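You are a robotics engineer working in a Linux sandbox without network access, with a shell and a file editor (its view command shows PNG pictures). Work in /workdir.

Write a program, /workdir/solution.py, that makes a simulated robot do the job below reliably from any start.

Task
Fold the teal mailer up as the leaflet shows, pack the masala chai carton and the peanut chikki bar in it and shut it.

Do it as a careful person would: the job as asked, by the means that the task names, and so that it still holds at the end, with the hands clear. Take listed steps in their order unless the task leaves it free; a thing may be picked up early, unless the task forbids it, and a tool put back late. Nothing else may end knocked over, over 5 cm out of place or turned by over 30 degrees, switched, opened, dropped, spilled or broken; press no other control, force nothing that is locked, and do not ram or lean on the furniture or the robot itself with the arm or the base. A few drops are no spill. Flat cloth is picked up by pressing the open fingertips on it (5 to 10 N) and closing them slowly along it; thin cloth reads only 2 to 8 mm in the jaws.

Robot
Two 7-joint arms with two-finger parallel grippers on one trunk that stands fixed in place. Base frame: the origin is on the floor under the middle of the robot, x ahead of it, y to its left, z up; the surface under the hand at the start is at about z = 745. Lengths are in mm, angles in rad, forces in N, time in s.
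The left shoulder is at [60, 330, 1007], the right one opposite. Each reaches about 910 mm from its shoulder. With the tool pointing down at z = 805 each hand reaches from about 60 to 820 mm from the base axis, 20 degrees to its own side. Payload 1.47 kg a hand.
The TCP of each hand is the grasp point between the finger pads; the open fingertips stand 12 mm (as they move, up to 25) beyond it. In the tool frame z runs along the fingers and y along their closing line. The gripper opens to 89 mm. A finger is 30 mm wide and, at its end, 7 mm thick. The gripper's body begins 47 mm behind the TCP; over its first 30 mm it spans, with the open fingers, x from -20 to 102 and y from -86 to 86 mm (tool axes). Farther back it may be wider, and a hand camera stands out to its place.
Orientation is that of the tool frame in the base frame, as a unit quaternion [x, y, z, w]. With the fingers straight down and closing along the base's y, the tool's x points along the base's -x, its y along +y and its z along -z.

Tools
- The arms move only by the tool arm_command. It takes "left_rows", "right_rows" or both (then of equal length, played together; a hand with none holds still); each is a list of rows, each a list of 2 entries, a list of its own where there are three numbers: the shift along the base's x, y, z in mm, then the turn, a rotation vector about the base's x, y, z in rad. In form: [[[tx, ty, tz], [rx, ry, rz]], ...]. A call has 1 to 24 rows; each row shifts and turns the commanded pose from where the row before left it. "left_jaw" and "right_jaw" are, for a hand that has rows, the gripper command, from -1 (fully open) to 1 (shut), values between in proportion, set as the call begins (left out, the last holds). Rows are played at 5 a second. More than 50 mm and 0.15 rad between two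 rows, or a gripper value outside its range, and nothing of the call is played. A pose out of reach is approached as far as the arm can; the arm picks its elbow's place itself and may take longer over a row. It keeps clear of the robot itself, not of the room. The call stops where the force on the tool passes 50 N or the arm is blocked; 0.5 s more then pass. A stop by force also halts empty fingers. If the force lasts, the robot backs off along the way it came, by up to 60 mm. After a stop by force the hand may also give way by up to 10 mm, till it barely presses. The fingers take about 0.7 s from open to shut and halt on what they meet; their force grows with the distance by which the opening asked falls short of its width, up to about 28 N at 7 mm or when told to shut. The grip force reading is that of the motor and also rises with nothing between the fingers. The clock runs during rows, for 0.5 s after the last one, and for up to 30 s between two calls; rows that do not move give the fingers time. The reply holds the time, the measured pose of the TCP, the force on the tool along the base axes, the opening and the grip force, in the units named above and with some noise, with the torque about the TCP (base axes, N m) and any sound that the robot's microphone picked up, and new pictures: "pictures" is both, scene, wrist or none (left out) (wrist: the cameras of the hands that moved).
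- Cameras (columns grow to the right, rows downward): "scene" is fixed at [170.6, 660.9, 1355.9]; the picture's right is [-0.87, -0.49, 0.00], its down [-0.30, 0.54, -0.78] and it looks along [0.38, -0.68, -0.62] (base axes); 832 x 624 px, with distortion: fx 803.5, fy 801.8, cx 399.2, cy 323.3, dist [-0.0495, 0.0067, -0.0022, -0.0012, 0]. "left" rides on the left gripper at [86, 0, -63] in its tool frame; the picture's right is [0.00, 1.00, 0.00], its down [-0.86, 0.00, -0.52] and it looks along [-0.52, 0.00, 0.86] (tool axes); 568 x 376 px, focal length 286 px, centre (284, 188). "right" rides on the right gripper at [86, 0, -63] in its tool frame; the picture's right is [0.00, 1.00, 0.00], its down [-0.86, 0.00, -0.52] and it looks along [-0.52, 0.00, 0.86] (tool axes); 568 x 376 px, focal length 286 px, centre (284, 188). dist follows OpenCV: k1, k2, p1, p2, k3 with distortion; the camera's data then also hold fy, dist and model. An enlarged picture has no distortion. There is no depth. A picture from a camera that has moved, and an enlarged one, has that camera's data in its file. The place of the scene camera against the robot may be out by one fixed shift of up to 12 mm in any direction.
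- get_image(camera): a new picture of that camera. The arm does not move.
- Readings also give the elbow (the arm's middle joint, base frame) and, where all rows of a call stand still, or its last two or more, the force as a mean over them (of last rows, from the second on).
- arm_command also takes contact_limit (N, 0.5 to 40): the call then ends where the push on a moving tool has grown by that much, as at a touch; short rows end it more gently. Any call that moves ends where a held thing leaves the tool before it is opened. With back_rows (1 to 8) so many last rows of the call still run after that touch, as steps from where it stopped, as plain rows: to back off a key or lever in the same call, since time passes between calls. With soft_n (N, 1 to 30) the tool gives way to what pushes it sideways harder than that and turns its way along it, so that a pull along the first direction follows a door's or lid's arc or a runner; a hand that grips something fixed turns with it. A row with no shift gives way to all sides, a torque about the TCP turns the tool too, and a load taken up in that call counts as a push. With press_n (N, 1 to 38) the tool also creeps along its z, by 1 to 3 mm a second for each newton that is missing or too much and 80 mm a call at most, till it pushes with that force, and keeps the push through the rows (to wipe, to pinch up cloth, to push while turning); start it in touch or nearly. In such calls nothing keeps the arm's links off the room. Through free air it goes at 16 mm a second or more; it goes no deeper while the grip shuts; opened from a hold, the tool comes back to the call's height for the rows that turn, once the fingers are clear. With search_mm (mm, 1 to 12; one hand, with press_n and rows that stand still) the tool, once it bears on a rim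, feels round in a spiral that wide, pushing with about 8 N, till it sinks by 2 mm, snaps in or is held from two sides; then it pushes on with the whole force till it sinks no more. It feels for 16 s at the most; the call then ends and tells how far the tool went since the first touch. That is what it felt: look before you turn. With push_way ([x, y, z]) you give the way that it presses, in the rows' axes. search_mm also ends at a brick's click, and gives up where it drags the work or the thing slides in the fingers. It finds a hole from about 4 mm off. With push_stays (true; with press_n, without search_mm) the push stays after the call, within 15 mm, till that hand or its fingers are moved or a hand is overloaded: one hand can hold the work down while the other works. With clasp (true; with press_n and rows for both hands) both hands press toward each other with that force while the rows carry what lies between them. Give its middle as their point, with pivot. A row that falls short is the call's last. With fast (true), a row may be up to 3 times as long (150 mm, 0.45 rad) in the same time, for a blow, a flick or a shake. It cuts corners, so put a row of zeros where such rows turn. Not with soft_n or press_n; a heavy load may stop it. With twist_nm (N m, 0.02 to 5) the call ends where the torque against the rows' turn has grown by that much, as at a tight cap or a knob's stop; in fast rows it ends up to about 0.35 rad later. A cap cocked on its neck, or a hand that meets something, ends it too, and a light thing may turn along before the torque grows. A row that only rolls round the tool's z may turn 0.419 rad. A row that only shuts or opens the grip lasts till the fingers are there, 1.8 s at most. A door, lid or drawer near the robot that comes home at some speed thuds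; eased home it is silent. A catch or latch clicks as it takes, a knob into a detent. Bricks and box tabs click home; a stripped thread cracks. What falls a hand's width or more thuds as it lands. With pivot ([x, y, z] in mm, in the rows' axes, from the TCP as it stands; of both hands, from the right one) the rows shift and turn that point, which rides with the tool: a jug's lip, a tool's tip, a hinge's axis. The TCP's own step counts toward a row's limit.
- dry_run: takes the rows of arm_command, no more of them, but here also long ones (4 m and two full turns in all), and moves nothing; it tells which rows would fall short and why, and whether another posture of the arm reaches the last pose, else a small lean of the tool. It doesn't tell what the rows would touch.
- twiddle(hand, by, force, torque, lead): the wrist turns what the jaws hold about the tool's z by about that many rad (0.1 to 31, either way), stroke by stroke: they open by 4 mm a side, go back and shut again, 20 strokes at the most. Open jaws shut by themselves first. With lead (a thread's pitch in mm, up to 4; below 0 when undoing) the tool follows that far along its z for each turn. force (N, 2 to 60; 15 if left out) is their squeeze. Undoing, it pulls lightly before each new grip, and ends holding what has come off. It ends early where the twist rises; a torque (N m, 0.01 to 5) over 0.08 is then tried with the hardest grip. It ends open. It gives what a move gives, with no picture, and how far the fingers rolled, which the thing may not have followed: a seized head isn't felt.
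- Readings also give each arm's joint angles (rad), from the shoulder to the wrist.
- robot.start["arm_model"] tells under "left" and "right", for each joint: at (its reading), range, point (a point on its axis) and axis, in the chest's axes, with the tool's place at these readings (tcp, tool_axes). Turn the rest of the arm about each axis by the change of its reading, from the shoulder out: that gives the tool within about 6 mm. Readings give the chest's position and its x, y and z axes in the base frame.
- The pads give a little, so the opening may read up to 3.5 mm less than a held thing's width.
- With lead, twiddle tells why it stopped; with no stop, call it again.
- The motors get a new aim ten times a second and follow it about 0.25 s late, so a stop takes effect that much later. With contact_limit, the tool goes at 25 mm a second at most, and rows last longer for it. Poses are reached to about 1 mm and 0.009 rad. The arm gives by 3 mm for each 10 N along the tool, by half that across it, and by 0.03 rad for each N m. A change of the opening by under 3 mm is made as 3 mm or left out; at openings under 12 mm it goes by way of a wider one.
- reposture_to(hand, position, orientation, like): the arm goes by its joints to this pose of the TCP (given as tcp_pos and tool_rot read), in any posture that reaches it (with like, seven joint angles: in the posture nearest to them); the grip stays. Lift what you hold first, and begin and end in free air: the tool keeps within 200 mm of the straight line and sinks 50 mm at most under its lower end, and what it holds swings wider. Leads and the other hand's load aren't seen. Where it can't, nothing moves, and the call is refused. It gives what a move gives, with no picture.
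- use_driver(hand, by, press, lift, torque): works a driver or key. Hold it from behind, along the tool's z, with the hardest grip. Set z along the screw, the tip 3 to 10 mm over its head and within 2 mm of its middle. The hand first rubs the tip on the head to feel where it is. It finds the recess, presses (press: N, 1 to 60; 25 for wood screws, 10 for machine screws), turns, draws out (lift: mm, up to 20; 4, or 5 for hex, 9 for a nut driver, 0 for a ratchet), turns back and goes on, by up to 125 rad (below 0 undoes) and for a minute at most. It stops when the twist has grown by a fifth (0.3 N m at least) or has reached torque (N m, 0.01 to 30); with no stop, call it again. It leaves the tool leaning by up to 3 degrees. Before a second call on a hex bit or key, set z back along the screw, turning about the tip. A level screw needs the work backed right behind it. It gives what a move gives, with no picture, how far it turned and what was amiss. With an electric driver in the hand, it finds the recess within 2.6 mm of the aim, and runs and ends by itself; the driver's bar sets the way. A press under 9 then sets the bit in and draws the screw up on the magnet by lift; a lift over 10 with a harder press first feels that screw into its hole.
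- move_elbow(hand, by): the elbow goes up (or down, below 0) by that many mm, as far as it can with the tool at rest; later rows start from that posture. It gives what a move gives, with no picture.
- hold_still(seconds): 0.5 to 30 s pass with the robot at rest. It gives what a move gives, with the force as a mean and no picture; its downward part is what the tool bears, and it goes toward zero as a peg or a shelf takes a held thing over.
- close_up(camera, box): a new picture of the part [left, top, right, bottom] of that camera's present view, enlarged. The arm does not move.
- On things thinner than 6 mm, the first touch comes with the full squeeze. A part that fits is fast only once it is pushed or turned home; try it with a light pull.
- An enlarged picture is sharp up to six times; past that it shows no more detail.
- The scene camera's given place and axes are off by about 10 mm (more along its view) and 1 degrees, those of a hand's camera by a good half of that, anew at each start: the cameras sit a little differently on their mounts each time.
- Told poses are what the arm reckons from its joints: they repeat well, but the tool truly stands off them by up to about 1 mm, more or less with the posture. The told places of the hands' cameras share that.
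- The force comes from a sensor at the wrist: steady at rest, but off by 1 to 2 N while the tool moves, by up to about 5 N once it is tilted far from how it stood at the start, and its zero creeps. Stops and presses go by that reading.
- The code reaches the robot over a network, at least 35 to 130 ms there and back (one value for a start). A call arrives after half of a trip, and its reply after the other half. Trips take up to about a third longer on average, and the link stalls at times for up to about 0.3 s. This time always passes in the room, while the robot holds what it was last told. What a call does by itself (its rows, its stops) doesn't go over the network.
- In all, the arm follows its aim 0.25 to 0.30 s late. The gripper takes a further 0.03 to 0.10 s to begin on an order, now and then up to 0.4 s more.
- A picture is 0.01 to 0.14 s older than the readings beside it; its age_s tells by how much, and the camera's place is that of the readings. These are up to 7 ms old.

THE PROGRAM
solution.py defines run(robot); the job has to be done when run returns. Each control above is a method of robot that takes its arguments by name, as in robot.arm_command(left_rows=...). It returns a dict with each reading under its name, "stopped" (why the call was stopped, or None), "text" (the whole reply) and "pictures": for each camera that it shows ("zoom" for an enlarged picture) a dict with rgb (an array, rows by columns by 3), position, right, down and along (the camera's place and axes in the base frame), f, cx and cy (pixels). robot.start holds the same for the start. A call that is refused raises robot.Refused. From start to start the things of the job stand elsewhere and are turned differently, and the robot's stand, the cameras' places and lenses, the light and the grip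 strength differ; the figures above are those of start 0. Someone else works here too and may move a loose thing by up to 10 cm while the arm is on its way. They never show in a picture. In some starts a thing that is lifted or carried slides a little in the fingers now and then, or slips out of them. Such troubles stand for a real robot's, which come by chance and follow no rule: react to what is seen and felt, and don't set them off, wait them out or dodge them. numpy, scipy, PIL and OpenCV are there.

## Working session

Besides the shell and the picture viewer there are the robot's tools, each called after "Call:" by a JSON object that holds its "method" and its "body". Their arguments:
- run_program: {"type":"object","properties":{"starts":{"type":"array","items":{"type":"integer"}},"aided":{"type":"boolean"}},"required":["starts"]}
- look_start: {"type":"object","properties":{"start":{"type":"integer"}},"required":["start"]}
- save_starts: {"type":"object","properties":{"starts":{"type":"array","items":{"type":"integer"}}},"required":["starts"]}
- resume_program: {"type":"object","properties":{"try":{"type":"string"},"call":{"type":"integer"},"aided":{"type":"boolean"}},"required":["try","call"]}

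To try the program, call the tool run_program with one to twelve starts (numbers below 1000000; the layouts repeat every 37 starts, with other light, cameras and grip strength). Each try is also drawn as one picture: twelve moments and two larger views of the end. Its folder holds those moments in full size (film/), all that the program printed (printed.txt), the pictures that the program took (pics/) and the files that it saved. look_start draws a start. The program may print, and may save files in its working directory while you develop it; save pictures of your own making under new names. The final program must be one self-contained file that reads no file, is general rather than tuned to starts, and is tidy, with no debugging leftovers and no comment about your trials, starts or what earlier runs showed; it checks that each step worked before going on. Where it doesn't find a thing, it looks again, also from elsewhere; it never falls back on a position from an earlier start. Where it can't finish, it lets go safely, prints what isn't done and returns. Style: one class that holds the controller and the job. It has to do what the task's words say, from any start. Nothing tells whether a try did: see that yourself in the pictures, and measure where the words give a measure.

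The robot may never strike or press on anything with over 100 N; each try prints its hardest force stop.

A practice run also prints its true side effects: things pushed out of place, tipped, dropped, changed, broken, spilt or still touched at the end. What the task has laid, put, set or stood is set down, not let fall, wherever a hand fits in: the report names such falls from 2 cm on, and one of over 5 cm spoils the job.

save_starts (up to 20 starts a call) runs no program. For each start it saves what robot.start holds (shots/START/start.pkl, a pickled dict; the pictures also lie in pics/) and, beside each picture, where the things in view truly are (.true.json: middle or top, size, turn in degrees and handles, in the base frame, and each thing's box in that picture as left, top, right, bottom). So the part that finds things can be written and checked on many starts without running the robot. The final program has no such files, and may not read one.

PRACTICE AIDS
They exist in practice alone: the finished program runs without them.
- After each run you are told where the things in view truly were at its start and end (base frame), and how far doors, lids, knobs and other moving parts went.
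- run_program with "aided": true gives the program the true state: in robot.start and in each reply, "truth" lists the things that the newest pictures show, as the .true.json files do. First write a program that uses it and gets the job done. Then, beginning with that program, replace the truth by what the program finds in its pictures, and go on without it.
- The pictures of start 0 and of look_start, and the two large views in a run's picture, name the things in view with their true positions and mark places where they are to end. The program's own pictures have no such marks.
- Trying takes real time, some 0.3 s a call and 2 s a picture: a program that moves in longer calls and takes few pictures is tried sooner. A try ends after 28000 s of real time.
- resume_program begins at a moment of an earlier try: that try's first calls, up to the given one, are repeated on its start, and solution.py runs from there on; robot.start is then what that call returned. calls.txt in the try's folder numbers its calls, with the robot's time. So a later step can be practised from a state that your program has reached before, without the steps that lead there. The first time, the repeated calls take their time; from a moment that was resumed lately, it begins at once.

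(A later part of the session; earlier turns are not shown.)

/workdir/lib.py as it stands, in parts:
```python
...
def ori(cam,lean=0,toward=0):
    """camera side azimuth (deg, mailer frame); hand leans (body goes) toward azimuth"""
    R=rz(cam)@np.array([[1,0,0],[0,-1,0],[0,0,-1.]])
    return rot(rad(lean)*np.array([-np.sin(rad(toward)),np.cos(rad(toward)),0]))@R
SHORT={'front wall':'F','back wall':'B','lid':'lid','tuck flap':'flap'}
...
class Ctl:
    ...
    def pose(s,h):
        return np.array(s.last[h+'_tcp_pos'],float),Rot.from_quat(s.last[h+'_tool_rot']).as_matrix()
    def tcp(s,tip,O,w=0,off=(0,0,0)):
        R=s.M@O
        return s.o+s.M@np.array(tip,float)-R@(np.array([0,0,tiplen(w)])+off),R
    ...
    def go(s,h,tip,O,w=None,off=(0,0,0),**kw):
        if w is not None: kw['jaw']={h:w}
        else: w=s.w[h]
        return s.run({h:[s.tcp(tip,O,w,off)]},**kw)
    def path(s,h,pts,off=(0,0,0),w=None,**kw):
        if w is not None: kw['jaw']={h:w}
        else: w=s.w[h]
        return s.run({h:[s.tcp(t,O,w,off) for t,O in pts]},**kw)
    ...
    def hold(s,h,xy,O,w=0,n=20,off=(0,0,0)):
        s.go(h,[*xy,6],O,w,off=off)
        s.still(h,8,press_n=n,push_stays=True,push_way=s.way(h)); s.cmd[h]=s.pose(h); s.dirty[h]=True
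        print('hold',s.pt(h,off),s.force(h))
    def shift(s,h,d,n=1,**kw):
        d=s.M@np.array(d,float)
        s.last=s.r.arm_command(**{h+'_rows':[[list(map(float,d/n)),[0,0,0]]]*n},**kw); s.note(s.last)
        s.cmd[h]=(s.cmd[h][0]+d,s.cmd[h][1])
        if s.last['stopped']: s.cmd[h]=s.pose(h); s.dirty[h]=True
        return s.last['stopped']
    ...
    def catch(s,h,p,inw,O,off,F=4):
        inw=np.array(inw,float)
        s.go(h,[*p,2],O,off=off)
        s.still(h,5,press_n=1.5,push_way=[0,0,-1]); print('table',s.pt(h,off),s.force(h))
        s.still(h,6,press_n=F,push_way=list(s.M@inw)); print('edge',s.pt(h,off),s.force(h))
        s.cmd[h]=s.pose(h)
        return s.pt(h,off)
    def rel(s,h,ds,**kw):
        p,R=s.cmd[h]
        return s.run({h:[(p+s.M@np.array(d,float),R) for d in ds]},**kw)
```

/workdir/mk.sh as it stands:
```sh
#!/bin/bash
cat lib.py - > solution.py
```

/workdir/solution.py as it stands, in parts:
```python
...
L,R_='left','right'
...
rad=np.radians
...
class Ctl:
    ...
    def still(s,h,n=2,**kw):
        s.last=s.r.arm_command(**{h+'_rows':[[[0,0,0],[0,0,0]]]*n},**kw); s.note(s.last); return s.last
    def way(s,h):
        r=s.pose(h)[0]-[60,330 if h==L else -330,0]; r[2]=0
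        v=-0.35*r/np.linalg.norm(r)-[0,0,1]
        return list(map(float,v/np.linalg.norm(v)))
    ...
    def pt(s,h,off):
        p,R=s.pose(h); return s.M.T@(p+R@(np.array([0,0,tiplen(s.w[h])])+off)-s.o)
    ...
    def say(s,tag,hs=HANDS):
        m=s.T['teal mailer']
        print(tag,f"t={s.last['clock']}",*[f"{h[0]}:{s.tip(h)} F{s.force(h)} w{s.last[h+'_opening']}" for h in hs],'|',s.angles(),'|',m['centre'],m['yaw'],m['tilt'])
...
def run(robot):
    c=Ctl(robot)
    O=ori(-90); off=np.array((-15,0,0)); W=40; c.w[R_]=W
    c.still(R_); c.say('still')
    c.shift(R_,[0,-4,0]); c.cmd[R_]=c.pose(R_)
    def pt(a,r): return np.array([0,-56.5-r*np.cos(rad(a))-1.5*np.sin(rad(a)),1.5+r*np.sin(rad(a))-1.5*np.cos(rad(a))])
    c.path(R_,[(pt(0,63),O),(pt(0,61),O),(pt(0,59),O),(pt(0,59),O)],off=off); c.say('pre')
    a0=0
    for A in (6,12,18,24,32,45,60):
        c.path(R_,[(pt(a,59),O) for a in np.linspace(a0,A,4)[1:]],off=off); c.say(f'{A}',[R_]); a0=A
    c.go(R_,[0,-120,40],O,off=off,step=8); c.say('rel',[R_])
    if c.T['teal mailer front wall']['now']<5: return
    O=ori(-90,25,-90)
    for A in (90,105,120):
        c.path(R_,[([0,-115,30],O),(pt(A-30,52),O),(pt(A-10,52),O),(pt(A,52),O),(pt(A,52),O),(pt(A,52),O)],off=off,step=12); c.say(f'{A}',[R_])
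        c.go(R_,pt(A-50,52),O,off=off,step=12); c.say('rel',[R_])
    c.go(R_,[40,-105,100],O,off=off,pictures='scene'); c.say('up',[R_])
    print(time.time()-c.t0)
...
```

```bash
cd /workdir && python3 - <<'EOF'
s=open('solution.py').read()
s=s.replace("c.still(R_); c.say('still')","c.still(L,5,press_n=34,push_stays=True,push_way=c.way(L)); c.say('still')")
s=s.replace("[(pt(0,63),O),(pt(0,61),O),(pt(0,59),O),(pt(0,59),O)]","[(pt(0,63),O),(pt(0,60),O),(pt(0,57),O),(pt(0,54),O),(pt(0,53),O)]")
s=s.replace("(pt(a,59),O)","(pt(a,53),O)")
s=s.replace("def pt(a,r): return np.array([0,-56.5-r*np.cos(rad(a))-1.5*np.sin(rad(a)),1.5+r*np.sin(rad(a))-1.5*np.cos(rad(a))])","def pt(a,r): return np.array([0,-56.5-r*np.cos(rad(a))-1.5*np.sin(rad(a)),1.5+r*np.sin(rad(a))-1.5*np.cos(rad(a))])")
open('solution.py','w').write(s)
EOF
```

```text
(no output)
```

Call:
{"method": "resume_program", "body": {"try": "014_start0", "call": 7, "aided": true}}

```text
start 0: the program ran to its end; ended at 60 s after 31 calls; force stops 0; side effects: gift box is still touched; picture: runs/016_start0/film.png
truly, at the start (base frame, mm): teal mailer middle [467.0, 63.0, 746.0], turned -104.0 degrees; masala chai carton middle [522.0, 356.0, 755.0], turned -132.0 degrees; teal mailer inside top [471.0, 62.0, 748.0], turned -104.0 degrees; peanut chikki bar middle [559.0, -212.0, 753.0], turned -103.0 degrees; teal mailer right wall top middle [427.0, -91.0, 746.0], turned to 0.0 degrees (shut 90.0, open 0.0); teal mailer right inner wall middle [418.0, -124.0, 746.0], turned to 0.0 degrees (shut 90.0, open 0.0); teal mailer right outer wall middle [436.0, -58.0, 746.0], turned to -0.0 degrees (shut 90.0, open 0.0); teal mailer right back ear middle [522.0, -69.0, 746.0],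 turned to 0.0 degrees (shut 90.0, open 0.0); teal mailer left front ear middle [412.0, 196.0, 746.0], turned to -0.0 degrees (shut 90.0, open 0.0); teal mailer right front ear middle [354.0, -26.0, 746.0], turned to -0.0 degrees (shut 90.0, open 0.0); teal mailer left wall top middle [507.0, 218.0, 746.0], turned to 0.0 degrees (shut 90.0, open 0.0); teal mailer left outer wall middle [498.0, 185.0, 746.0], turned to -0.0 degrees (shut 90.0, open 0.0); teal mailer left inner wall middle [515.0, 251.0, 746.0], turned to 0.0 degrees (shut 90.0, open 0.0); teal mailer right lid wing middle [610.0, -82.0, 746.0], turned to 0.0 degrees (shut 90.0, open 0.0); teal mailer front wall middle [382.0, 85.0, 746.0], turned to 0.0 degrees (shut 90.0, open 0.0); teal mailer back wall middle [552.0, 41.0, 746.0], turned to -0.0 degrees (shut 90.0, open 0.0)
truly, at the end (base frame, mm): teal mailer middle [469.0, 63.0, 746.0], turned -104.0 degrees; masala chai carton middle [522.0, 356.0, 755.0], turned -132.0 degrees; teal mailer inside top [473.0, 62.0, 748.0], turned -104.0 degrees; peanut chikki bar middle [559.0, -212.0, 753.0], turned -103.0 degrees; teal mailer front wall middle [386.0, 84.0, 758.0], turned to 21.9 degrees (shut 90.0, open 0.0); teal mailer back wall middle [555.0, 41.0, 746.0], turned to 0.0 degrees (shut 90.0, open 0.0); teal mailer left outer wall middle [500.0, 184.0, 747.0], turned to 0.0 degrees (shut 90.0, open 0.0); teal mailer right inner wall middle [421.0, -125.0, 747.0], turned to -0.8 degrees (shut 90.0, open 0.0); teal mailer right outer wall middle [438.0, -58.0, 747.0], turned to 0.8 degrees (shut 90.0, open 0.0); teal mailer left front ear middle [416.0, 195.0, 758.0], turned to 0.0 degrees (shut 90.0, open 0.0); teal mailer left back ear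 middle [581.0, 153.0, 747.0], turned to 0.0 degrees (shut 90.0, open 0.0); teal mailer right wall top middle [430.0, -92.0, 747.0], turned to -0.7 degrees (shut 90.0, open 0.0); teal mailer right front ear middle [359.0, -28.0, 758.0], turned to 0.0 degrees (shut 90.0, open 0.0); teal mailer right back ear middle [525.0, -70.0, 747.0], turned to 0.0 degrees (shut 90.0, open 0.0); teal mailer left wall top middle [509.0, 218.0, 747.0], turned to -0.0 degrees (shut 90.0, open 0.0); teal mailer lid middle [638.0, 20.0, 746.0], turned to 0.0 degrees (shut 90.0, open 0.0)
truly, parts that move: teal mailer right wall top turns from 90 (shut) to 0 (open) degrees: 0 at the start, -0.7 to 5.9 on the way, -0.7 at the end; teal mailer right inner wall turns from 90 (shut) to 0 (open) degrees: 0 at the start, -0.8 to 5.4 on the way, -0.8 at the end; teal mailer right outer wall turns from 90 (shut) to 0 (open) degrees: -0 at the start, -0 to 8.2 on the way, 0.8 at the end; teal mailer right back ear turns from 90 (shut) to 0 (open) degrees: 0 at the start, 0 to 0 on the way, 0 at the end; teal mailer left front ear turns from 90 (shut) to 0 (open) degrees: -0 at the start, -0 to -0 on the way, 0 at the end; teal mailer right front ear turns from 90 (shut) to 0 (open) degrees: -0 at the start, -0 to -0 on the way, 0 at the end; teal mailer left wall top turns from 90 (shut) to 0 (open) degrees: 0 at the start, 0 to 0 on the way, -0 at the end; teal mailer left outer wall turns from 90 (shut) to 0 (open) degrees: -0 at the start, -0 to -0 on the way, 0 at the end
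] w0.0 r:[  -0.5 -134.7    0.2] F[  2.3 -12.1   5. ] w40.4 |  | [467.0, 63.0, 746.0] -104.0 0
6 t=16.6 r:[  -0.1 -133.1    3.5] F[-1.  -9.1 -0.7] w39.6 | F=3 | [468.0, 63.0, 746.0] -104.0 0
12 t=17.8 r:[   0.1 -132.3    7.9] F[ 0.1 -9.7 -0.8] w39.6 | F=7 | [469.0, 63.0, 746.0] -104.0 0
18 t=18.9 r:[   0.2 -131.5   13.4] F[-0.  -9.9 -1.6] w39.6 | F=12 | [469.0, 63.0, 746.0] -104.0 0
24 t=20.1 r:[   0.3 -130.3   18.3] F[  1.1 -11.   -1.2] w40.0 | F=16 | [469.0, 63.0, 746.0] -104.0 0
32 t=21.3 r:[   0.3 -127.2   26.2] F[  0.6 -11.3   0.8] w40.0 | F=24 | [469.0, 63.0, 746.0] -104.0 0
45 t=22.5 r:[   0.2 -120.9   37.1] F[  3.1 -13.8   4.6] w40.0 | F=36 | [469.0, 63.0, 746.0] -104.0 0
60 t=23.7 r:[  -0.1 -109.5   49.4] F[  5.6 -13.4  10.8] w40.8 | F=51 | [469.0, 63.0, 746.0] -104.0 0
rel t=25.2 r:[  -0.5 -134.9   39.7] F[0.  0.2 0.3] w40.0 | F=22 | [469.0, 63.0, 746.0] -104.0 0
90 t=28.2 r:[  0.1 -71.9  47.5] F[-0.2 -0.1  0.1] w40.0 | F=22 | [469.0, 63.0, 746.0] -104.0 0
rel t=29.8 r:[  -0.1 -111.3   27.1] F[0.3 0.2 0.3] w40.0 | F=22 | [469.0, 63.0, 746.0] -104.0 0
105 t=32.7 r:[ -2.8 -62.7  47.7] F[ 0.3 -6.9  2.2] w40.0 | F=22 | [469.0, 63.0, 746.0] -104.0 0
rel t=34.1 r:[   0.4 -101.2   37.6] F[-0.1  0.1  0.1] w40.0 | F=22 | [469.0, 63.0, 746.0] -104.0 0
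120 t=37.5 r:[ -5.4 -56.5  43.9] F[  2.2 -15.5   5.3] w40.0 | F=22 | [469.0, 63.0, 746.0] -104.0 0
rel t=38.9 r:[  0.1 -88.7  43.7] F[0.1 0.1 0.1] w40.0 | F=22 | [469.0, 63.0, 746.0] -104.0 0
up t=40.7 r:[  39.1 -118.3   93.8] F[0.1 0.3 0.2] w40.0 | F=22 | [469.0, 63.0, 746.0] -104.0 0
106.95717763900757
table [225.2   1.6   0.1] [-0.8 -0.3  1.6]
edge [223.4   1.5  -0.2] [ 4.7 -0.8  4.4]
side 3 t=51.5 r:[238.4   0.5   4. ] F[3.4 1.2 0.1] w0.0 | F=22 rO=2 | [469.0, 63.0, 746.0] -104.0 0
side 8 t=52.7 r:[237.8   0.4  15.9] F[3.1 1.1 0.2] w0.0 | F=22 rI=2 rO=4 rT=3 | [469.0, 63.0, 746.0] -104.0 0
side 15 t=53.9 r:[234.4   0.2  31. ] F[ 2.7 -0.1  0.3] w0.0 | F=22 rI=5 rO=8 rT=6 | [469.0, 63.0, 746.0] -104.0 0
side 30 t=55.1 r:[220.3   0.3  63.1] F[0.1 0.  0. ] w0.0 | F=22 rI=-1 rO=1 rT=-1 | [469.0, 63.0, 746.0] -104.0 0
side 45 t=56.3 r:[200.4  -0.3  85.9] F[0.1 0.  0.3] w0.0 | F=22 rI=-1 rO=1 rT=-1 | [469.0, 63.0, 746.0] -104.0 0
side 60 t=58.2 r:[174.7  -0.  102.9] F[-0.2 -0.   0.2] w0.0 | F=22 rI=-1 rO=1 rT=-1 | [469.0, 63.0, 746.0] -104.0 0
rel t=59.8 l:[ 2.2 -3.7  6. ] F[-1.1 -1.6 37.3] w0.0 r:[237.4  -0.1  98.4] F[ 0.  -0.1 -0.2] w0.0 | F=22 rI=-1 rO=1 rT=-1 | [469.0, 63.0, 746.0] -104.0 0
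173.5722255706787
```

```bash
cd /workdir && cat runs/016_start0/calls.txt | sed -n 14,22p; ./mk.sh <<'EOF'
def run(robot):
    c=Ctl(robot)
    off=np.array((-15,0,0)); W=0
    OL=ori(-90,30,170)
    c.shift(L,[0,0,30]); c.cmd[L]=c.pose(L)
    c.go(L,[-45,25,30],OL,off=(0,4,0))
    c.hold(L,[-45,25],OL,0,n=25,off=(0,4,0))
    def pt(a,r): return np.array([55,-56.5-r*np.cos(rad(a))-1.5*np.sin(rad(a)),1.5+r*np.sin(rad(a))-1.5*np.cos(rad(a))])
    O=ori(-90,30,-90)
    c.path(R_,[([55,-130,40],O),([55,-125,18],O)],off=off,w=0)
    cur=22
    for A in (70,90,110,130,150):
        c.path(R_,[(pt(a,52),O) for a in list(np.linspace(cur,A,8))+[A,A]],off=off,step=12); c.still(R_,3); c.say(f'{A}',[R_])
        c.path(R_,[(pt(a,52),O) for a in np.linspace(A,A-15,3)],off=off,step=12); c.still(R_,3); c.say(f'  -15',[R_])
        c.path(R_,[(pt(a,52),O) for a in np.linspace(A-15,max(A-60,25),5)],off=off,step=12); c.say('  rel',[R_]); cur=max(A-60,25)
    robot.hold_still(seconds=4); c.still(R_); c.say('later')
    print(time.time()-c.t0)
EOF
```

```text
14 20.1 s arm_command
15 21.3 s arm_command
16 22.5 s arm_command
17 23.7 s arm_command
18 25.2 s arm_command
19 28.2 s arm_command
20 29.8 s arm_command
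21 32.7 s arm_command
22 34.1 s arm_command
```

Call:
{"method": "resume_program", "body": {"try": "016_start0", "call": 18, "aided": true}}

```text
start 0: the program ran to its end; ended at 77 s after 32 calls; force stops 0; side effects: gift box is still touched; gift box front is still touched; picture: runs/017_start0/film.png
truly, at the start (base frame, mm): teal mailer middle [467.0, 63.0, 746.0], turned -104.0 degrees; masala chai carton middle [522.0, 356.0, 755.0], turned -132.0 degrees; teal mailer inside top [471.0, 62.0, 748.0], turned -104.0 degrees; peanut chikki bar middle [559.0, -212.0, 753.0], turned -103.0 degrees; teal mailer right wall top middle [427.0, -91.0, 746.0], turned to 0.0 degrees (shut 90.0, open 0.0); teal mailer right inner wall middle [418.0, -124.0, 746.0], turned to 0.0 degrees (shut 90.0, open 0.0); teal mailer right outer wall middle [436.0, -58.0, 746.0], turned to -0.0 degrees (shut 90.0, open 0.0); teal mailer right back ear middle [522.0, -69.0, 746.0], turned to 0.0 degrees (shut 90.0, open 0.0); teal mailer left front ear middle [412.0, 196.0, 746.0], turned to -0.0 degrees (shut 90.0, open 0.0); teal mailer right front ear middle [354.0, -26.0, 746.0], turned to -0.0 degrees (shut 90.0, open 0.0); teal mailer left wall top middle [507.0, 218.0, 746.0], turned to 0.0 degrees (shut 90.0, open 0.0); teal mailer left outer wall middle [498.0, 185.0, 746.0], turned to -0.0 degrees (shut 90.0, open 0.0); teal mailer left inner wall middle [515.0, 251.0, 746.0], turned to 0.0 degrees (shut 90.0, open 0.0); teal mailer right lid wing middle [610.0, -82.0, 746.0], turned to 0.0 degrees (shut 90.0, open 0.0); teal mailer front wall middle [382.0, 85.0, 746.0], turned to 0.0 degrees (shut 90.0, open 0.0); teal mailer back wall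 middle [552.0, 41.0, 746.0], turned to -0.0 degrees (shut 90.0, open 0.0)
truly, at the end (base frame, mm): teal mailer middle [470.0, 63.0, 746.0], turned -103.0 degrees; masala chai carton middle [522.0, 356.0, 755.0], turned -132.0 degrees; teal mailer inside top [474.0, 62.0, 748.0], turned -103.0 degrees; peanut chikki bar middle [559.0, -212.0, 753.0], turned -103.0 degrees; teal mailer front wall middle [415.0, 76.0, 778.0], turned to 88.6 degrees (shut 90.0, open 0.0); teal mailer right front ear middle [386.0, -35.0, 777.0], turned to -6.1 degrees (shut 90.0, open 0.0); teal mailer left outer wall middle [499.0, 184.0, 746.0], turned to 0.0 degrees (shut 90.0, open 0.0); teal mailer back wall middle [556.0, 42.0, 746.0], turned to 0.0 degrees (shut 90.0, open 0.0); teal mailer left front ear middle [439.0, 188.0, 777.0], turned to -6.1 degrees (shut 90.0, open 0.0); teal mailer right outer wall middle [442.0, -59.0, 747.0], turned to 0.0 degrees (shut 90.0, open 0.0); teal mailer right wall top middle [433.0, -93.0, 747.0], turned to 0.0 degrees (shut 90.0, open 0.0); teal mailer left lid wing middle [665.0, 125.0, 747.0], turned to 0.0 degrees (shut 90.0, open 0.0); teal mailer lid middle [640.0, 22.0, 746.0], turned to -0.0 degrees (shut 90.0, open 0.0); teal mailer right inner wall middle [426.0, -126.0, 747.0], turned to -0.0 degrees (shut 90.0, open 0.0); teal mailer right back ear middle [528.0, -69.0, 747.0], turned to 0.0 degrees (shut 90.0, open 0.0); leaflet middle [905.0, 42.0, 878.0], turned -91.0 degrees
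truly, parts that move: teal mailer right wall top turns from 90 (shut) to 0 (open) degrees: 0 at the start, 0 to 0 on the way, 0 at the end; teal mailer right inner wall turns from 90 (shut) to 0 (open) degrees: 0 at the start, 0 to 0 on the way, -0 at the end; teal mailer right outer wall turns from 90 (shut) to 0 (open) degrees: -0 at the start, -0 to 0.2 on the way, 0 at the end; teal mailer right back ear turns from 90 (shut) to 0 (open) degrees: 0 at the start, 0 to 0 on the way, 0 at the end; teal mailer left front ear turns from 90 (shut) to 0 (open) degrees: -0 at the start, -20.2 to -0 on the way, -6.1 at the end; teal mailer right front ear turns from 90 (shut) to 0 (open) degrees: -0 at the start, -20.2 to -0 on the way, -6.1 at the end; teal mailer left wall top turns from 90 (shut) to 0 (open) degrees: 0 at the start, 0 to 0 on the way, 0 at the end; teal mailer left outer wall turns from 90 (shut) to 0 (open) degrees: -0 at the start, -0 to 0.1 on the way, 0 at the end
hold [-44.9  24.9   1.5] [-1.  -2.8 26.6]
70 t=35.7 r:[ 57.  -89.2  41.5] F[ 1.6 -3.2 -2.6] w0.0 | B=1 F=67 | [470.0, 63.0, 747.0] -104.0 1
  -15 t=38.0 r:[  55.5 -100.4   36.3] F[-0.2 -1.5 -0.2] w0.0 | F=56 | [470.0, 63.0, 746.0] -104.0 0
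  rel t=39.6 r:[  55.5 -116.7   15.2] F[-0.1  0.2  0.3] w0.0 | F=34 | [470.0, 63.0, 746.0] -104.0 0
90 t=43.4 r:[ 56.4 -72.2  46.2] F[ 0.5 -3.2 -0.4] w0.0 | F=87 | [470.0, 63.0, 747.0] -103.0 0
  -15 t=45.8 r:[ 56.3 -84.8  43.7] F[ 0.1 -1.7 -1.2] w0.0 | F=73 | [470.0, 63.0, 747.0] -103.0 0
  rel t=47.4 r:[  55.6 -114.2   19. ] F[0.2 0.  0.6] w0.0 | F=45 | [470.0, 63.0, 746.0] -103.0 0
110 t=51.1 r:[ 55.1 -53.8  44.8] F[-0.3 -2.4  1.6] w0.0 | F=106 | [470.0, 63.0, 746.0] -103.0 0
  -15 t=53.5 r:[ 55.7 -66.8  45.9] F[ 0.5 -1.6  1.2] w0.0 | F=93 | [470.0, 63.0, 746.0] -103.0 0
  rel t=55.8 r:[  55.6 -103.4   32.7] F[-0.1 -0.1  0.2] w0.0 | F=57 | [470.0, 63.0, 746.0] -103.0 0
130 t=59.6 r:[ 54.2 -36.7  35.7] F[-1.1 -1.7  3. ] w0.0 | F=128 | [470.0, 63.0, 746.0] -103.0 0
  -15 t=62.0 r:[ 55.3 -48.1  41.6] F[ 1.2 -1.5  0.9] w0.0 | F=114 | [470.0, 63.0, 746.0] -103.0 0
  rel t=63.6 r:[ 55.2 -87.8  42. ] F[ 0.1 -0.1  0. ] w0.0 | F=69 | [470.0, 63.0, 746.0] -103.0 0
150 t=67.4 r:[ 53.7 -26.5  25. ] F[ 1.8 -6.3  7.9] w0.0 | F=144 lfe=-20 rfe=-20 | [470.0, 63.0, 746.0] -103.0 0
  -15 t=69.7 r:[ 55.4 -32.9  32.4] F[ 1.3 -1.3  1.7] w0.0 | F=133 lfe=-6 rfe=-6 | [470.0, 63.0, 746.0] -103.0 0
  rel t=71.3 r:[ 54.4 -70.5  46.2] F[-0.  -0.7  0.3] w0.0 | F=88 lfe=-6 rfe=-6 | [470.0, 63.0, 746.0] -103.0 0
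later t=76.8 l:[-41.4  26.    3.6] F[-0.  -0.3 25.2] w0.0 r:[ 54.4 -70.   46.2] F[ 0.1 -1.   0.5] w0.0 | F=89 lfe=-6 rfe=-6 | [470.0, 63.0, 746.0] -103.0 0
158.74298119544983
```

```bash
cd /workdir && cat >> lib.py <<'EOF'
    def ang(s,k):
        for n,v in SHORT.items():
            if v==k: return s.T['teal mailer '+n]['now']
EOF
./mk.sh <<'EOF'
def run(robot):
    c=Ctl(robot)
    O=ori(-90); off=np.array((-15,0,0)); W=40
    c.run({L:[c.tcp([-30,0,160],ori(-90,12,180),0)],R_:[c.tcp([60,-150,150],ori(-90),0)]},jaw={L:0,R_:W},pictures='scene')
    OL=ori(-90,35,170)
    c.run({L:[c.tcp([-15,20,40],OL,0,(0,4,0))],R_:[c.tcp([0,-124,15],O,W,off)]})
    c.hold(L,[-15,20],OL,0,n=32,off=(0,4,0))
    q=c.catch(R_,[0,-122],[0,1,0],O,off,F=4)
    def pt(a,r,x=0): return np.array([x,-56.5-r*np.cos(rad(a))-1.4*np.sin(rad(a)),1.4+r*np.sin(rad(a))-1.4*np.cos(rad(a))])
    pre=lambda a: np.interp(a,[0,20,50],[5,6,-2])
    c.rel(R_,[[0,2.5,0],[0,5,0]]+[pt(a,63)-pt(0,63)+[0,pre(a),0] for a in [2,5,9,14,20,26,32,38,44,50]]); c.say('50',[R_])
    c.rel(R_,[[0,-15,-12],[0,-35,-25]]); c.cmd[R_]=c.pose(R_)
    c.say('rel',[R_])
    O=ori(-90,25,-90)
    c.path(R_,[([50,-135,30],O),([50,-128,14],O)],off=off,w=0)
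    c.path(R_,[(pt(a,np.interp(a,[12,40],[62,53]),50),ori(-90,np.interp(a,[90,140],[25,8]),-90)) for a in np.linspace(12,135,14)],off=off); c.say('135',[R_])
    O=ori(-90,8,-90)
    def back():
        p=c.pt(R_,off); c.cmd[R_]=c.pose(R_)
        c.path(R_,[(pt(a,53,50),O) for a in np.linspace(130,55,6)],off=off); c.say('  rel',[R_])
    back()
    for F,n in ((10,6),(10,24),(22,10)):
        c.path(R_,[(pt(a,53,50),O) for a in np.linspace(70,140,6)],off=off)
        c.still(R_,n,press_n=F,push_way=list(c.M@[0,0.55,-0.835])); c.say(f'press {F} {n}',[R_])
        back()
    print(time.time()-c.t0)
EOF
```

```text
(no output)
```

Call:
{"method": "run_program", "body": {"starts": [1,12,23], "aided": true}}

```text
start 1: the program ran to its end; ended at 46 s after 21 calls; force stops 0; side effects: gift box is still touched; picture: runs/018_start1/film.png
truly, at the start (base frame, mm): teal mailer middle [499.0, 17.0, 746.0], turned -91.0 degrees; masala chai carton middle [552.0, 314.0, 755.0], turned 96.0 degrees; teal mailer inside top [503.0, 17.0, 748.0], turned -91.0 degrees; peanut chikki bar middle [422.0, -359.0, 753.0], turned 166.0 degrees; teal mailer right front ear middle [411.0, -96.0, 746.0], turned to -0.0 degrees (shut 90.0, open 0.0); teal mailer right wall top middle [497.0, -142.0, 746.0], turned to 0.0 degrees (shut 90.0, open 0.0); teal mailer right outer wall middle [497.0, -108.0, 746.0], turned to -0.0 degrees (shut 90.0, open 0.0); teal mailer right inner wall middle [497.0, -177.0, 746.0], turned to 0.0 degrees (shut 90.0, open 0.0); teal mailer left front ear middle [414.0, 134.0, 746.0], turned to -0.0 degrees (shut 90.0, open 0.0); teal mailer left inner wall middle [502.0, 212.0, 746.0], turned to 0.0 degrees (shut 90.0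, open 0.0); teal mailer left wall top middle [501.0, 177.0, 746.0], turned to 0.0 degrees (shut 90.0, open 0.0); teal mailer left outer wall middle [501.0, 142.0, 746.0], turned to -0.0 degrees (shut 90.0, open 0.0); teal mailer right back ear middle [584.0, -99.0, 746.0], turned to 0.0 degrees (shut 90.0, open 0.0); teal mailer front wall middle [411.0, 19.0, 746.0], turned to 0.0 degrees (shut 90.0, open 0.0); teal mailer left back ear middle [587.0, 131.0, 746.0], turned to 0.0 degrees (shut 90.0, open 0.0); teal mailer back wall middle [587.0, 16.0, 746.0], turned to -0.0 degrees (shut 90.0, open 0.0)
truly, at the end (base frame, mm): teal mailer middle [500.0, 18.0, 746.0], turned -91.0 degrees; masala chai carton middle [552.0, 314.0, 755.0], turned 96.0 degrees; teal mailer inside top [504.0, 17.0, 748.0], turned -91.0 degrees; peanut chikki bar middle [422.0, -359.0, 753.0], turned 166.0 degrees; teal mailer back wall middle [588.0, 16.0, 747.0], turned to 0.0 degrees (shut 90.0, open 0.0); teal mailer front wall middle [412.0, 19.0, 747.0], turned to 0.4 degrees (shut 90.0, open 0.0); teal mailer right front ear middle [412.0, -96.0, 747.0], turned to -0.0 degrees (shut 90.0, open 0.0); teal mailer left outer wall middle [501.0, 143.0, 747.0], turned to 0.0 degrees (shut 90.0, open 0.0); teal mailer left back ear middle [588.0, 131.0, 747.0], turned to 0.0 degrees (shut 90.0, open 0.0); teal mailer left wall top middle [502.0, 177.0, 747.0], turned to -0.0 degrees (shut 90.0, open 0.0); teal mailer right outer wall middle [498.0, -107.0, 747.0], turned to 0.0 degrees (shut 90.0, open 0.0); teal mailer left front ear middle [415.0, 134.0, 747.0], turned to -0.0 degrees (shut 90.0, open 0.0); teal mailer right back ear middle [585.0, -99.0, 747.0], turned to 0.0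 degrees (shut 90.0, open 0.0); teal mailer lid middle [674.0, 15.0, 747.0], turned to -0.0 degrees (shut 90.0, open 0.0); teal mailer right wall top middle [498.0, -142.0, 747.0], turned to -0.0 degrees (shut 90.0, open 0.0); teal mailer left inner wall middle [502.0, 212.0, 747.0], turned to -0.0 degrees (shut 90.0, open 0.0)
truly, parts that move: teal mailer right front ear turns from 90 (shut) to 0 (open) degrees: -0 at the start, -0 to -0 on the way, -0 at the end; teal mailer right wall top turns from 90 (shut) to 0 (open) degrees: 0 at the start, 0 to 0 on the way, -0 at the end; teal mailer right outer wall turns from 90 (shut) to 0 (open) degrees: -0 at the start, -0 to -0 on the way, 0 at the end; teal mailer right inner wall turns from 90 (shut) to 0 (open) degrees: 0 at the start, 0 to 0 on the way, -0 at the end; teal mailer left front ear turns from 90 (shut) to 0 (open) degrees: -0 at the start, -0 to -0 on the way, -0 at the end; teal mailer left inner wall turns from 90 (shut) to 0 (open) degrees: 0 at the start, 0 to 0 on the way, -0 at the end; teal mailer left wall top turns from 90 (shut) to 0 (open) degrees: 0 at the start, 0 to 0 on the way, -0 at the end; teal mailer left outer wall turns from 90 (shut) to 0 (open) degrees: -0 at the start, -0 to -0 on the way, 0 at the end
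hold [-15.3  20.1   1.7] [-1.4 -3.2 35.7]
table [   0.5 -122.5   -0.4] [0.2 0.1 0.4]
edge [   0.3 -121.9   -1.1] [-0.2 -4.1  1.1]
50 t=15.8 r:[   0.2 -115.    48.1] F[ 0.1  0.  -0.2] w40.2 |  | [500.0, 18.0, 746.0] -91.0 0
rel t=16.8 r:[  -0.1 -150.3   22.9] F[0.3 0.2 0.2] w40.2 |  | [500.0, 18.0, 746.0] -91.0 0
135 t=21.9 r:[ 50.5 -34.8  37. ] F[-0.   0.1  0.2] w0.0 |  | [500.0, 18.0, 746.0] -91.0 0
  rel t=23.8 r:[  50.2 -103.1   42.2] F[0.1 0.  0.2] w0.0 |  | [500.0, 18.0, 746.0] -91.0 0
press 10 6 t=27.5 r:[ 49.9 -19.3  16.3] F[ 0.2 -0.2  0.2] w0.0 |  | [500.0, 18.0, 746.0] -91.0 0
  rel t=29.4 r:[  50.4 -102.9   42.2] F[0.3 0.1 0. ] w0.0 |  | [500.0, 18.0, 746.0] -91.0 0
press 10 24 t=36.7 r:[49.1 -9.6  4.5] F[ 2.3 -4.7  9.8] w0.0 |  | [500.0, 18.0, 746.0] -91.0 0
  rel t=39.5 r:[  51.1 -102.2   37.1] F[-0.   0.2  0. ] w0.0 |  | [500.0, 18.0, 746.0] -91.0 0
press 22 10 t=44.0 r:[49.2 -9.9  4.3] F[ 3.9 -9.7 18.4] w0.0 |  | [500.0, 18.0, 746.0] -91.0 0
  rel t=46.1 r:[  51.8 -100.7   32.9] F[0.5 0.1 0.1] w0.0 |  | [500.0, 18.0, 746.0] -91.0 0
152.62946724891663

start 12: the program ran to its end; ended at 49 s after 21 calls; force stops 0; side effects: gift box is still touched; picture: runs/018_start12/film.png
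truly, at the start (base frame, mm): teal mailer middle [501.0, -71.0, 746.0], turned -88.0 degrees; masala chai carton middle [713.0, 207.0, 755.0], turned -19.0 degrees; teal mailer inside top [505.0, -70.0, 748.0], turned -88.0 degrees; peanut chikki bar middle [578.0, -376.0, 753.0], turned 127.0 degrees; teal mailer right inner wall middle [508.0, -265.0, 746.0], turned to 0.0 degrees (shut 90.0, open 0.0); teal mailer right wall top middle [507.0, -230.0, 746.0], turned to 0.0 degrees (shut 90.0, open 0.0); teal mailer right front ear middle [419.0, -189.0, 746.0], turned to -0.0 degrees (shut 90.0, open 0.0); teal mailer right outer wall middle [506.0, -196.0, 746.0], turned to -0.0 degrees (shut 90.0, open 0.0); teal mailer right back ear middle [592.0, -182.0, 746.0], turned to 0.0 degrees (shut 90.0, open 0.0); teal mailer front wall middle [413.0, -74.0, 746.0], turned to 0.0 degrees (shut 90.0, open 0.0); steel gathiya die middle [478.0, -568.0, 767.0], turned 0.0 degrees; teal mailer right lid wing middle [680.0, -169.0, 747.0], turned to 0.0 degrees (shut 90.0, open 0.0); teal mailer back wall middle [589.0, -67.0, 746.0], turned to -0.0 degrees (shut 90.0, open 0.0); die rest middle [524.0, -568.0, 755.0], turned -90.0 degrees; brass sev die middle [570.0, -568.0, 767.0], turned 0.0 degrees; teal mailer lid middle [675.0, -64.0, 747.0], turned to 0.0 degrees (shut 90.0, open 0.0)
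truly, at the end (base frame, mm): teal mailer middle [501.0, -70.0, 746.0], turned -87.0 degrees; masala chai carton middle [713.0, 207.0, 755.0], turned -19.0 degrees; teal mailer inside top [505.0, -70.0, 748.0], turned -87.0 degrees; peanut chikki bar middle [578.0, -376.0, 753.0], turned 127.0 degrees; teal mailer back wall middle [590.0, -66.0, 746.0], turned to 0.0 degrees (shut 90.0, open 0.0); teal mailer front wall middle [414.0, -74.0, 749.0], turned to 5.3 degrees (shut 90.0, open 0.0); teal mailer right front ear middle [420.0, -189.0, 749.0], turned to -0.0 degrees (shut 90.0, open 0.0); teal mailer left outer wall middle [496.0, 55.0, 747.0], turned to 0.1 degrees (shut 90.0, open 0.0); teal mailer left back ear middle [583.0, 48.0, 747.0], turned to 0.0 degrees (shut 90.0, open 0.0); teal mailer left wall top middle [494.0, 89.0, 747.0], turned to 0.0 degrees (shut 90.0, open 0.0); teal mailer left front ear middle [410.0, 41.0, 749.0], turned to -0.0 degrees (shut 90.0, open 0.0); teal mailer right outer wall middle [507.0, -195.0, 747.0], turned to 0.1 degrees (shut 90.0, open 0.0); teal mailer lid middle [676.0, -62.0, 747.0], turned to 0.0 degrees (shut 90.0, open 0.0); teal mailer right back ear middle [593.0, -181.0, 747.0], turned to 0.0 degrees (shut 90.0, open 0.0); teal mailer right wall top middle [509.0, -230.0, 747.0], turned to -0.0 degrees (shut 90.0, open 0.0); teal mailer left inner wall middle [493.0, 124.0, 747.0], turned to 0.0 degrees (shut 90.0, open 0.0)
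truly, parts that move: teal mailer right inner wall turns from 90 (shut) to 0 (open) degrees: 0 at the start, 0 to 0 on the way, -0 at the end; teal mailer right wall top turns from 90 (shut) to 0 (open) degrees: 0 at the start, 0 to 0 on the way, -0 at the end; teal mailer right front ear turns from 90 (shut) to 0 (open) degrees: -0 at the start, -0 to -0 on the way, -0 at the end; teal mailer right outer wall turns from 90 (shut) to 0 (open) degrees: -0 at the start, -0 to 0.1 on the way, 0.1 at the end; teal mailer right back ear turns from 90 (shut) to 0 (open) degrees: 0 at the start, 0 to 0 on the way, 0 at the end; teal mailer front wall turns from 90 (shut) to 0 (open) degrees: 0 at the start, 0 to 5.3 on the way, 5.3 at the end; teal mailer right lid wing turns from 90 (shut) to 0 (open) degrees: 0 at the start, 0 to 0 on the way, 0 at the end; teal mailer back wall turns from 90 (shut) to 0 (open) degrees: -0 at the start, -0 to -0 on the way, 0 at the end
   ! ['left hand out of reach, approached as far as the arm can: row 15 (row 15: joint 7 at its end (1 is at the shoulder); short by 14.0 mm and 0.0 rad)']
hold [-14.7  19.5   2.2] [ 4.  -0.4 32.7]
table [  -0.3 -122.7    0.1] [0.6 0.5 1.6]
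edge [  -0.8 -119.7    0.3] [-0.2 -2.5  3.1]
50 t=17.9 r:[   0.4 -113.2   48.7] F[ 0.3 -0.3  0.1] w40.3 | F=5 | [502.0, -71.0, 746.0] -87.0 0
rel t=19.8 r:[   0.1 -148.3   23.6] F[0.  0.1 0.2] w40.3 | F=5 | [502.0, -71.0, 746.0] -87.0 0
135 t=25.0 r:[ 49.9 -34.3  36.9] F[-0.4 -0.4  0.3] w0.0 | F=5 | [502.0, -71.0, 746.0] -87.0 0
  rel t=26.9 r:[  50. -103.   42.] F[0.1 0.2 0. ] w0.0 | F=5 | [502.0, -70.0, 746.0] -87.0 0
press 10 6 t=30.6 r:[ 50.2 -21.6  19.7] F[-0.  -0.3  0. ] w0.0 | F=5 | [501.0, -70.0, 746.0] -87.0 0
  rel t=32.5 r:[  50.4 -104.1   41.5] F[-0.2 -0.1  0. ] w0.0 | F=5 | [501.0, -70.0, 746.0] -87.0 0
press 10 24 t=39.9 r:[ 49.9 -11.5   4.6] F[ 0.7 -4.4  8.4] w0.0 | F=5 | [501.0, -70.0, 746.0] -87.0 0
  rel t=42.0 r:[  50.  -102.7   38.3] F[-0.1 -0.2  0.2] w0.0 | F=5 | [501.0, -70.0, 746.0] -87.0 0
press 22 10 t=46.7 r:[ 49.5 -10.3   4.6] F[ 1.8 -9.4 16.9] w0.0 | F=5 | [501.0, -70.0, 746.0] -87.0 0
  rel t=48.8 r:[  51.3 -101.6   34.2] F[-0.1 -0.1 -0.1] w0.0 | F=5 | [501.0, -70.0, 746.0] -87.0 0
165.13562154769897

start 23: the program ran to its end; ended at 45 s after 21 calls; force stops 0; side effects: gift box is still touched; picture: runs/018_start23/film.png
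truly, at the start (base frame, mm): teal mailer middle [534.0, 1.0, 746.0], turned -83.0 degrees; masala chai carton middle [489.0, 298.0, 755.0], turned 132.0 degrees; teal mailer inside top [538.0, 2.0, 748.0], turned -83.0 degrees; peanut chikki bar middle [522.0, -315.0, 753.0], turned 162.0 degrees; teal mailer right front ear middle [461.0, -123.0, 746.0], turned to -0.0 degrees (shut 90.0, open 0.0); teal mailer right inner wall middle [556.0, -192.0, 746.0], turned to 0.0 degrees (shut 90.0, open 0.0); teal mailer right wall top middle [552.0, -158.0, 746.0], turned to 0.0 degrees (shut 90.0, open 0.0); teal mailer right outer wall middle [548.0, -123.0, 746.0], turned to -0.0 degrees (shut 90.0, open 0.0); teal mailer left front ear middle [435.0, 105.0, 746.0], turned to -0.0 degrees (shut 90.0, open 0.0); teal mailer front wall middle [447.0, -9.0, 746.0], turned to 0.0 degrees (shut 90.0, open 0.0); teal mailer left wall top middle [516.0, 160.0, 746.0], turned to 0.0 degrees (shut 90.0, open 0.0); teal mailer left inner wall middle [512.0, 194.0, 746.0], turned to 0.0 degrees (shut 90.0, open 0.0); teal mailer left outer wall middle [520.0, 125.0, 746.0], turned to -0.0 degrees (shut 90.0, open 0.0); teal mailer right back ear middle [633.0, -103.0, 746.0], turned to 0.0 degrees (shut 90.0, open 0.0); steel gathiya die middle [540.0, -490.0, 767.0], turned 0.0 degrees; teal mailer left back ear middle [607.0, 125.0, 746.0], turned to 0.0 degrees (shut 90.0, open 0.0)
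truly, at the end (base frame, mm): teal mailer middle [536.0, 1.0, 746.0], turned -83.0 degrees; masala chai carton middle [489.0, 298.0, 755.0], turned 132.0 degrees; teal mailer inside top [540.0, 2.0, 748.0], turned -83.0 degrees; peanut chikki bar middle [522.0, -315.0, 753.0], turned 162.0 degrees; teal mailer back wall middle [623.0, 12.0, 747.0], turned to 0.0 degrees (shut 90.0, open 0.0); teal mailer front wall middle [448.0, -9.0, 747.0], turned to 0.1 degrees (shut 90.0, open 0.0); teal mailer right front ear middle [463.0, -123.0, 747.0], turned to -0.0 degrees (shut 90.0, open 0.0); teal mailer left outer wall middle [521.0, 126.0, 747.0], turned to 0.1 degrees (shut 90.0, open 0.0); teal mailer left back ear middle [608.0, 126.0, 747.0], turned to 0.1 degrees (shut 90.0, open 0.0); teal mailer left wall top middle [516.0, 160.0, 747.0], turned to -0.0 degrees (shut 90.0, open 0.0); teal mailer right outer wall middle [551.0, -123.0, 747.0], turned to 0.0 degrees (shut 90.0, open 0.0); teal mailer left front ear middle [436.0, 105.0, 747.0], turned to -0.0 degrees (shut 90.0, open 0.0); teal mailer right back ear middle [635.0, -102.0, 747.0], turned to 0.0 degrees (shut 90.0, open 0.0); teal mailer lid middle [709.0, 22.0, 747.0], turned to -0.0 degrees (shut 90.0, open 0.0); teal mailer right wall top middle [555.0, -157.0, 747.0], turned to -0.0 degrees (shut 90.0, open 0.0); teal mailer left inner wall middle [512.0, 194.0, 747.0], turned to -0.0 degrees (shut 90.0, open 0.0)
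truly, parts that move: teal mailer right front ear turns from 90 (shut) to 0 (open) degrees: -0 at the start, -0 to -0 on the way, -0 at the end; teal mailer right inner wall turns from 90 (shut) to 0 (open) degrees: 0 at the start, 0 to 0 on the way, -0 at the end; teal mailer right wall top turns from 90 (shut) to 0 (open) degrees: 0 at the start, 0 to 0 on the way, -0 at the end; teal mailer right outer wall turns from 90 (shut) to 0 (open) degrees: -0 at the start, -0 to -0 on the way, 0 at the end; teal mailer left front ear turns from 90 (shut) to 0 (open) degrees: -0 at the start, -0 to -0 on the way, -0 at the end; teal mailer front wall turns from 90 (shut) to 0 (open) degrees: 0 at the start, 0 to 0.1 on the way, 0.1 at the end; teal mailer left wall top turns from 90 (shut) to 0 (open) degrees: 0 at the start, 0 to 0 on the way, -0 at the end; teal mailer left inner wall turns from 90 (shut) to 0 (open) degrees: 0 at the start, 0 to 0 on the way, -0 at the end
hold [-15.2  19.4   1.4] [-1.9 -3.3 36.1]
table [  -0.2 -122.6    0.5] [-0.4  0.6  1. ]
edge [  -0.4 -119.2    0.3] [-0.2 -3.4  3.1]
50 t=15.3 r:[  -0.  -112.6   48.1] F[-0.4 -0.2  0.1] w40.0 |  | [535.0, 1.0, 746.0] -83.0 0
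rel t=17.1 r:[   0.1 -146.7   23.2] F[-0.  -0.1  0.1] w40.0 |  | [535.0, 1.0, 746.0] -83.0 0
135 t=22.1 r:[ 49.2 -35.2  37. ] F[ 0.3 -0.1  0.1] w0.0 |  | [535.0, 1.0, 746.0] -83.0 0
  rel t=23.9 r:[  50.3 -103.    41.3] F[-0.4 -0.3  0.1] w0.0 |  | [535.0, 1.0, 746.0] -83.0 0
press 10 6 t=27.6 r:[ 50.1 -20.4  17. ] F[-0.3 -0.2  0. ] w0.0 |  | [535.0, 1.0, 746.0] -83.0 0
  rel t=29.4 r:[  49.8 -102.7   42.1] F[-0.3 -0.1  0.1] w0.0 |  | [535.0, 1.0, 746.0] -83.0 0
press 10 24 t=36.5 r:[49.  -9.9  5. ] F[ 2.1 -4.4 10.9] w0.0 |  | [536.0, 1.0, 746.0] -83.0 0
  rel t=38.5 r:[  50.7 -102.5   37.2] F[-0.4  0.5  0.4] w0.0 |  | [536.0, 1.0, 746.0] -83.0 0
press 22 10 t=43.0 r:[ 48.8 -10.6   5. ] F[ 3.1 -9.2 19.6] w0.0 |  | [536.0, 1.0, 746.0] -83.0 0
  rel t=45.0 r:[  52.3 -101.1   32.3] F[-0.1 -0.2  0. ] w0.0 |  | [536.0, 1.0, 746.0] -83.0 0
149.95090627670288
```

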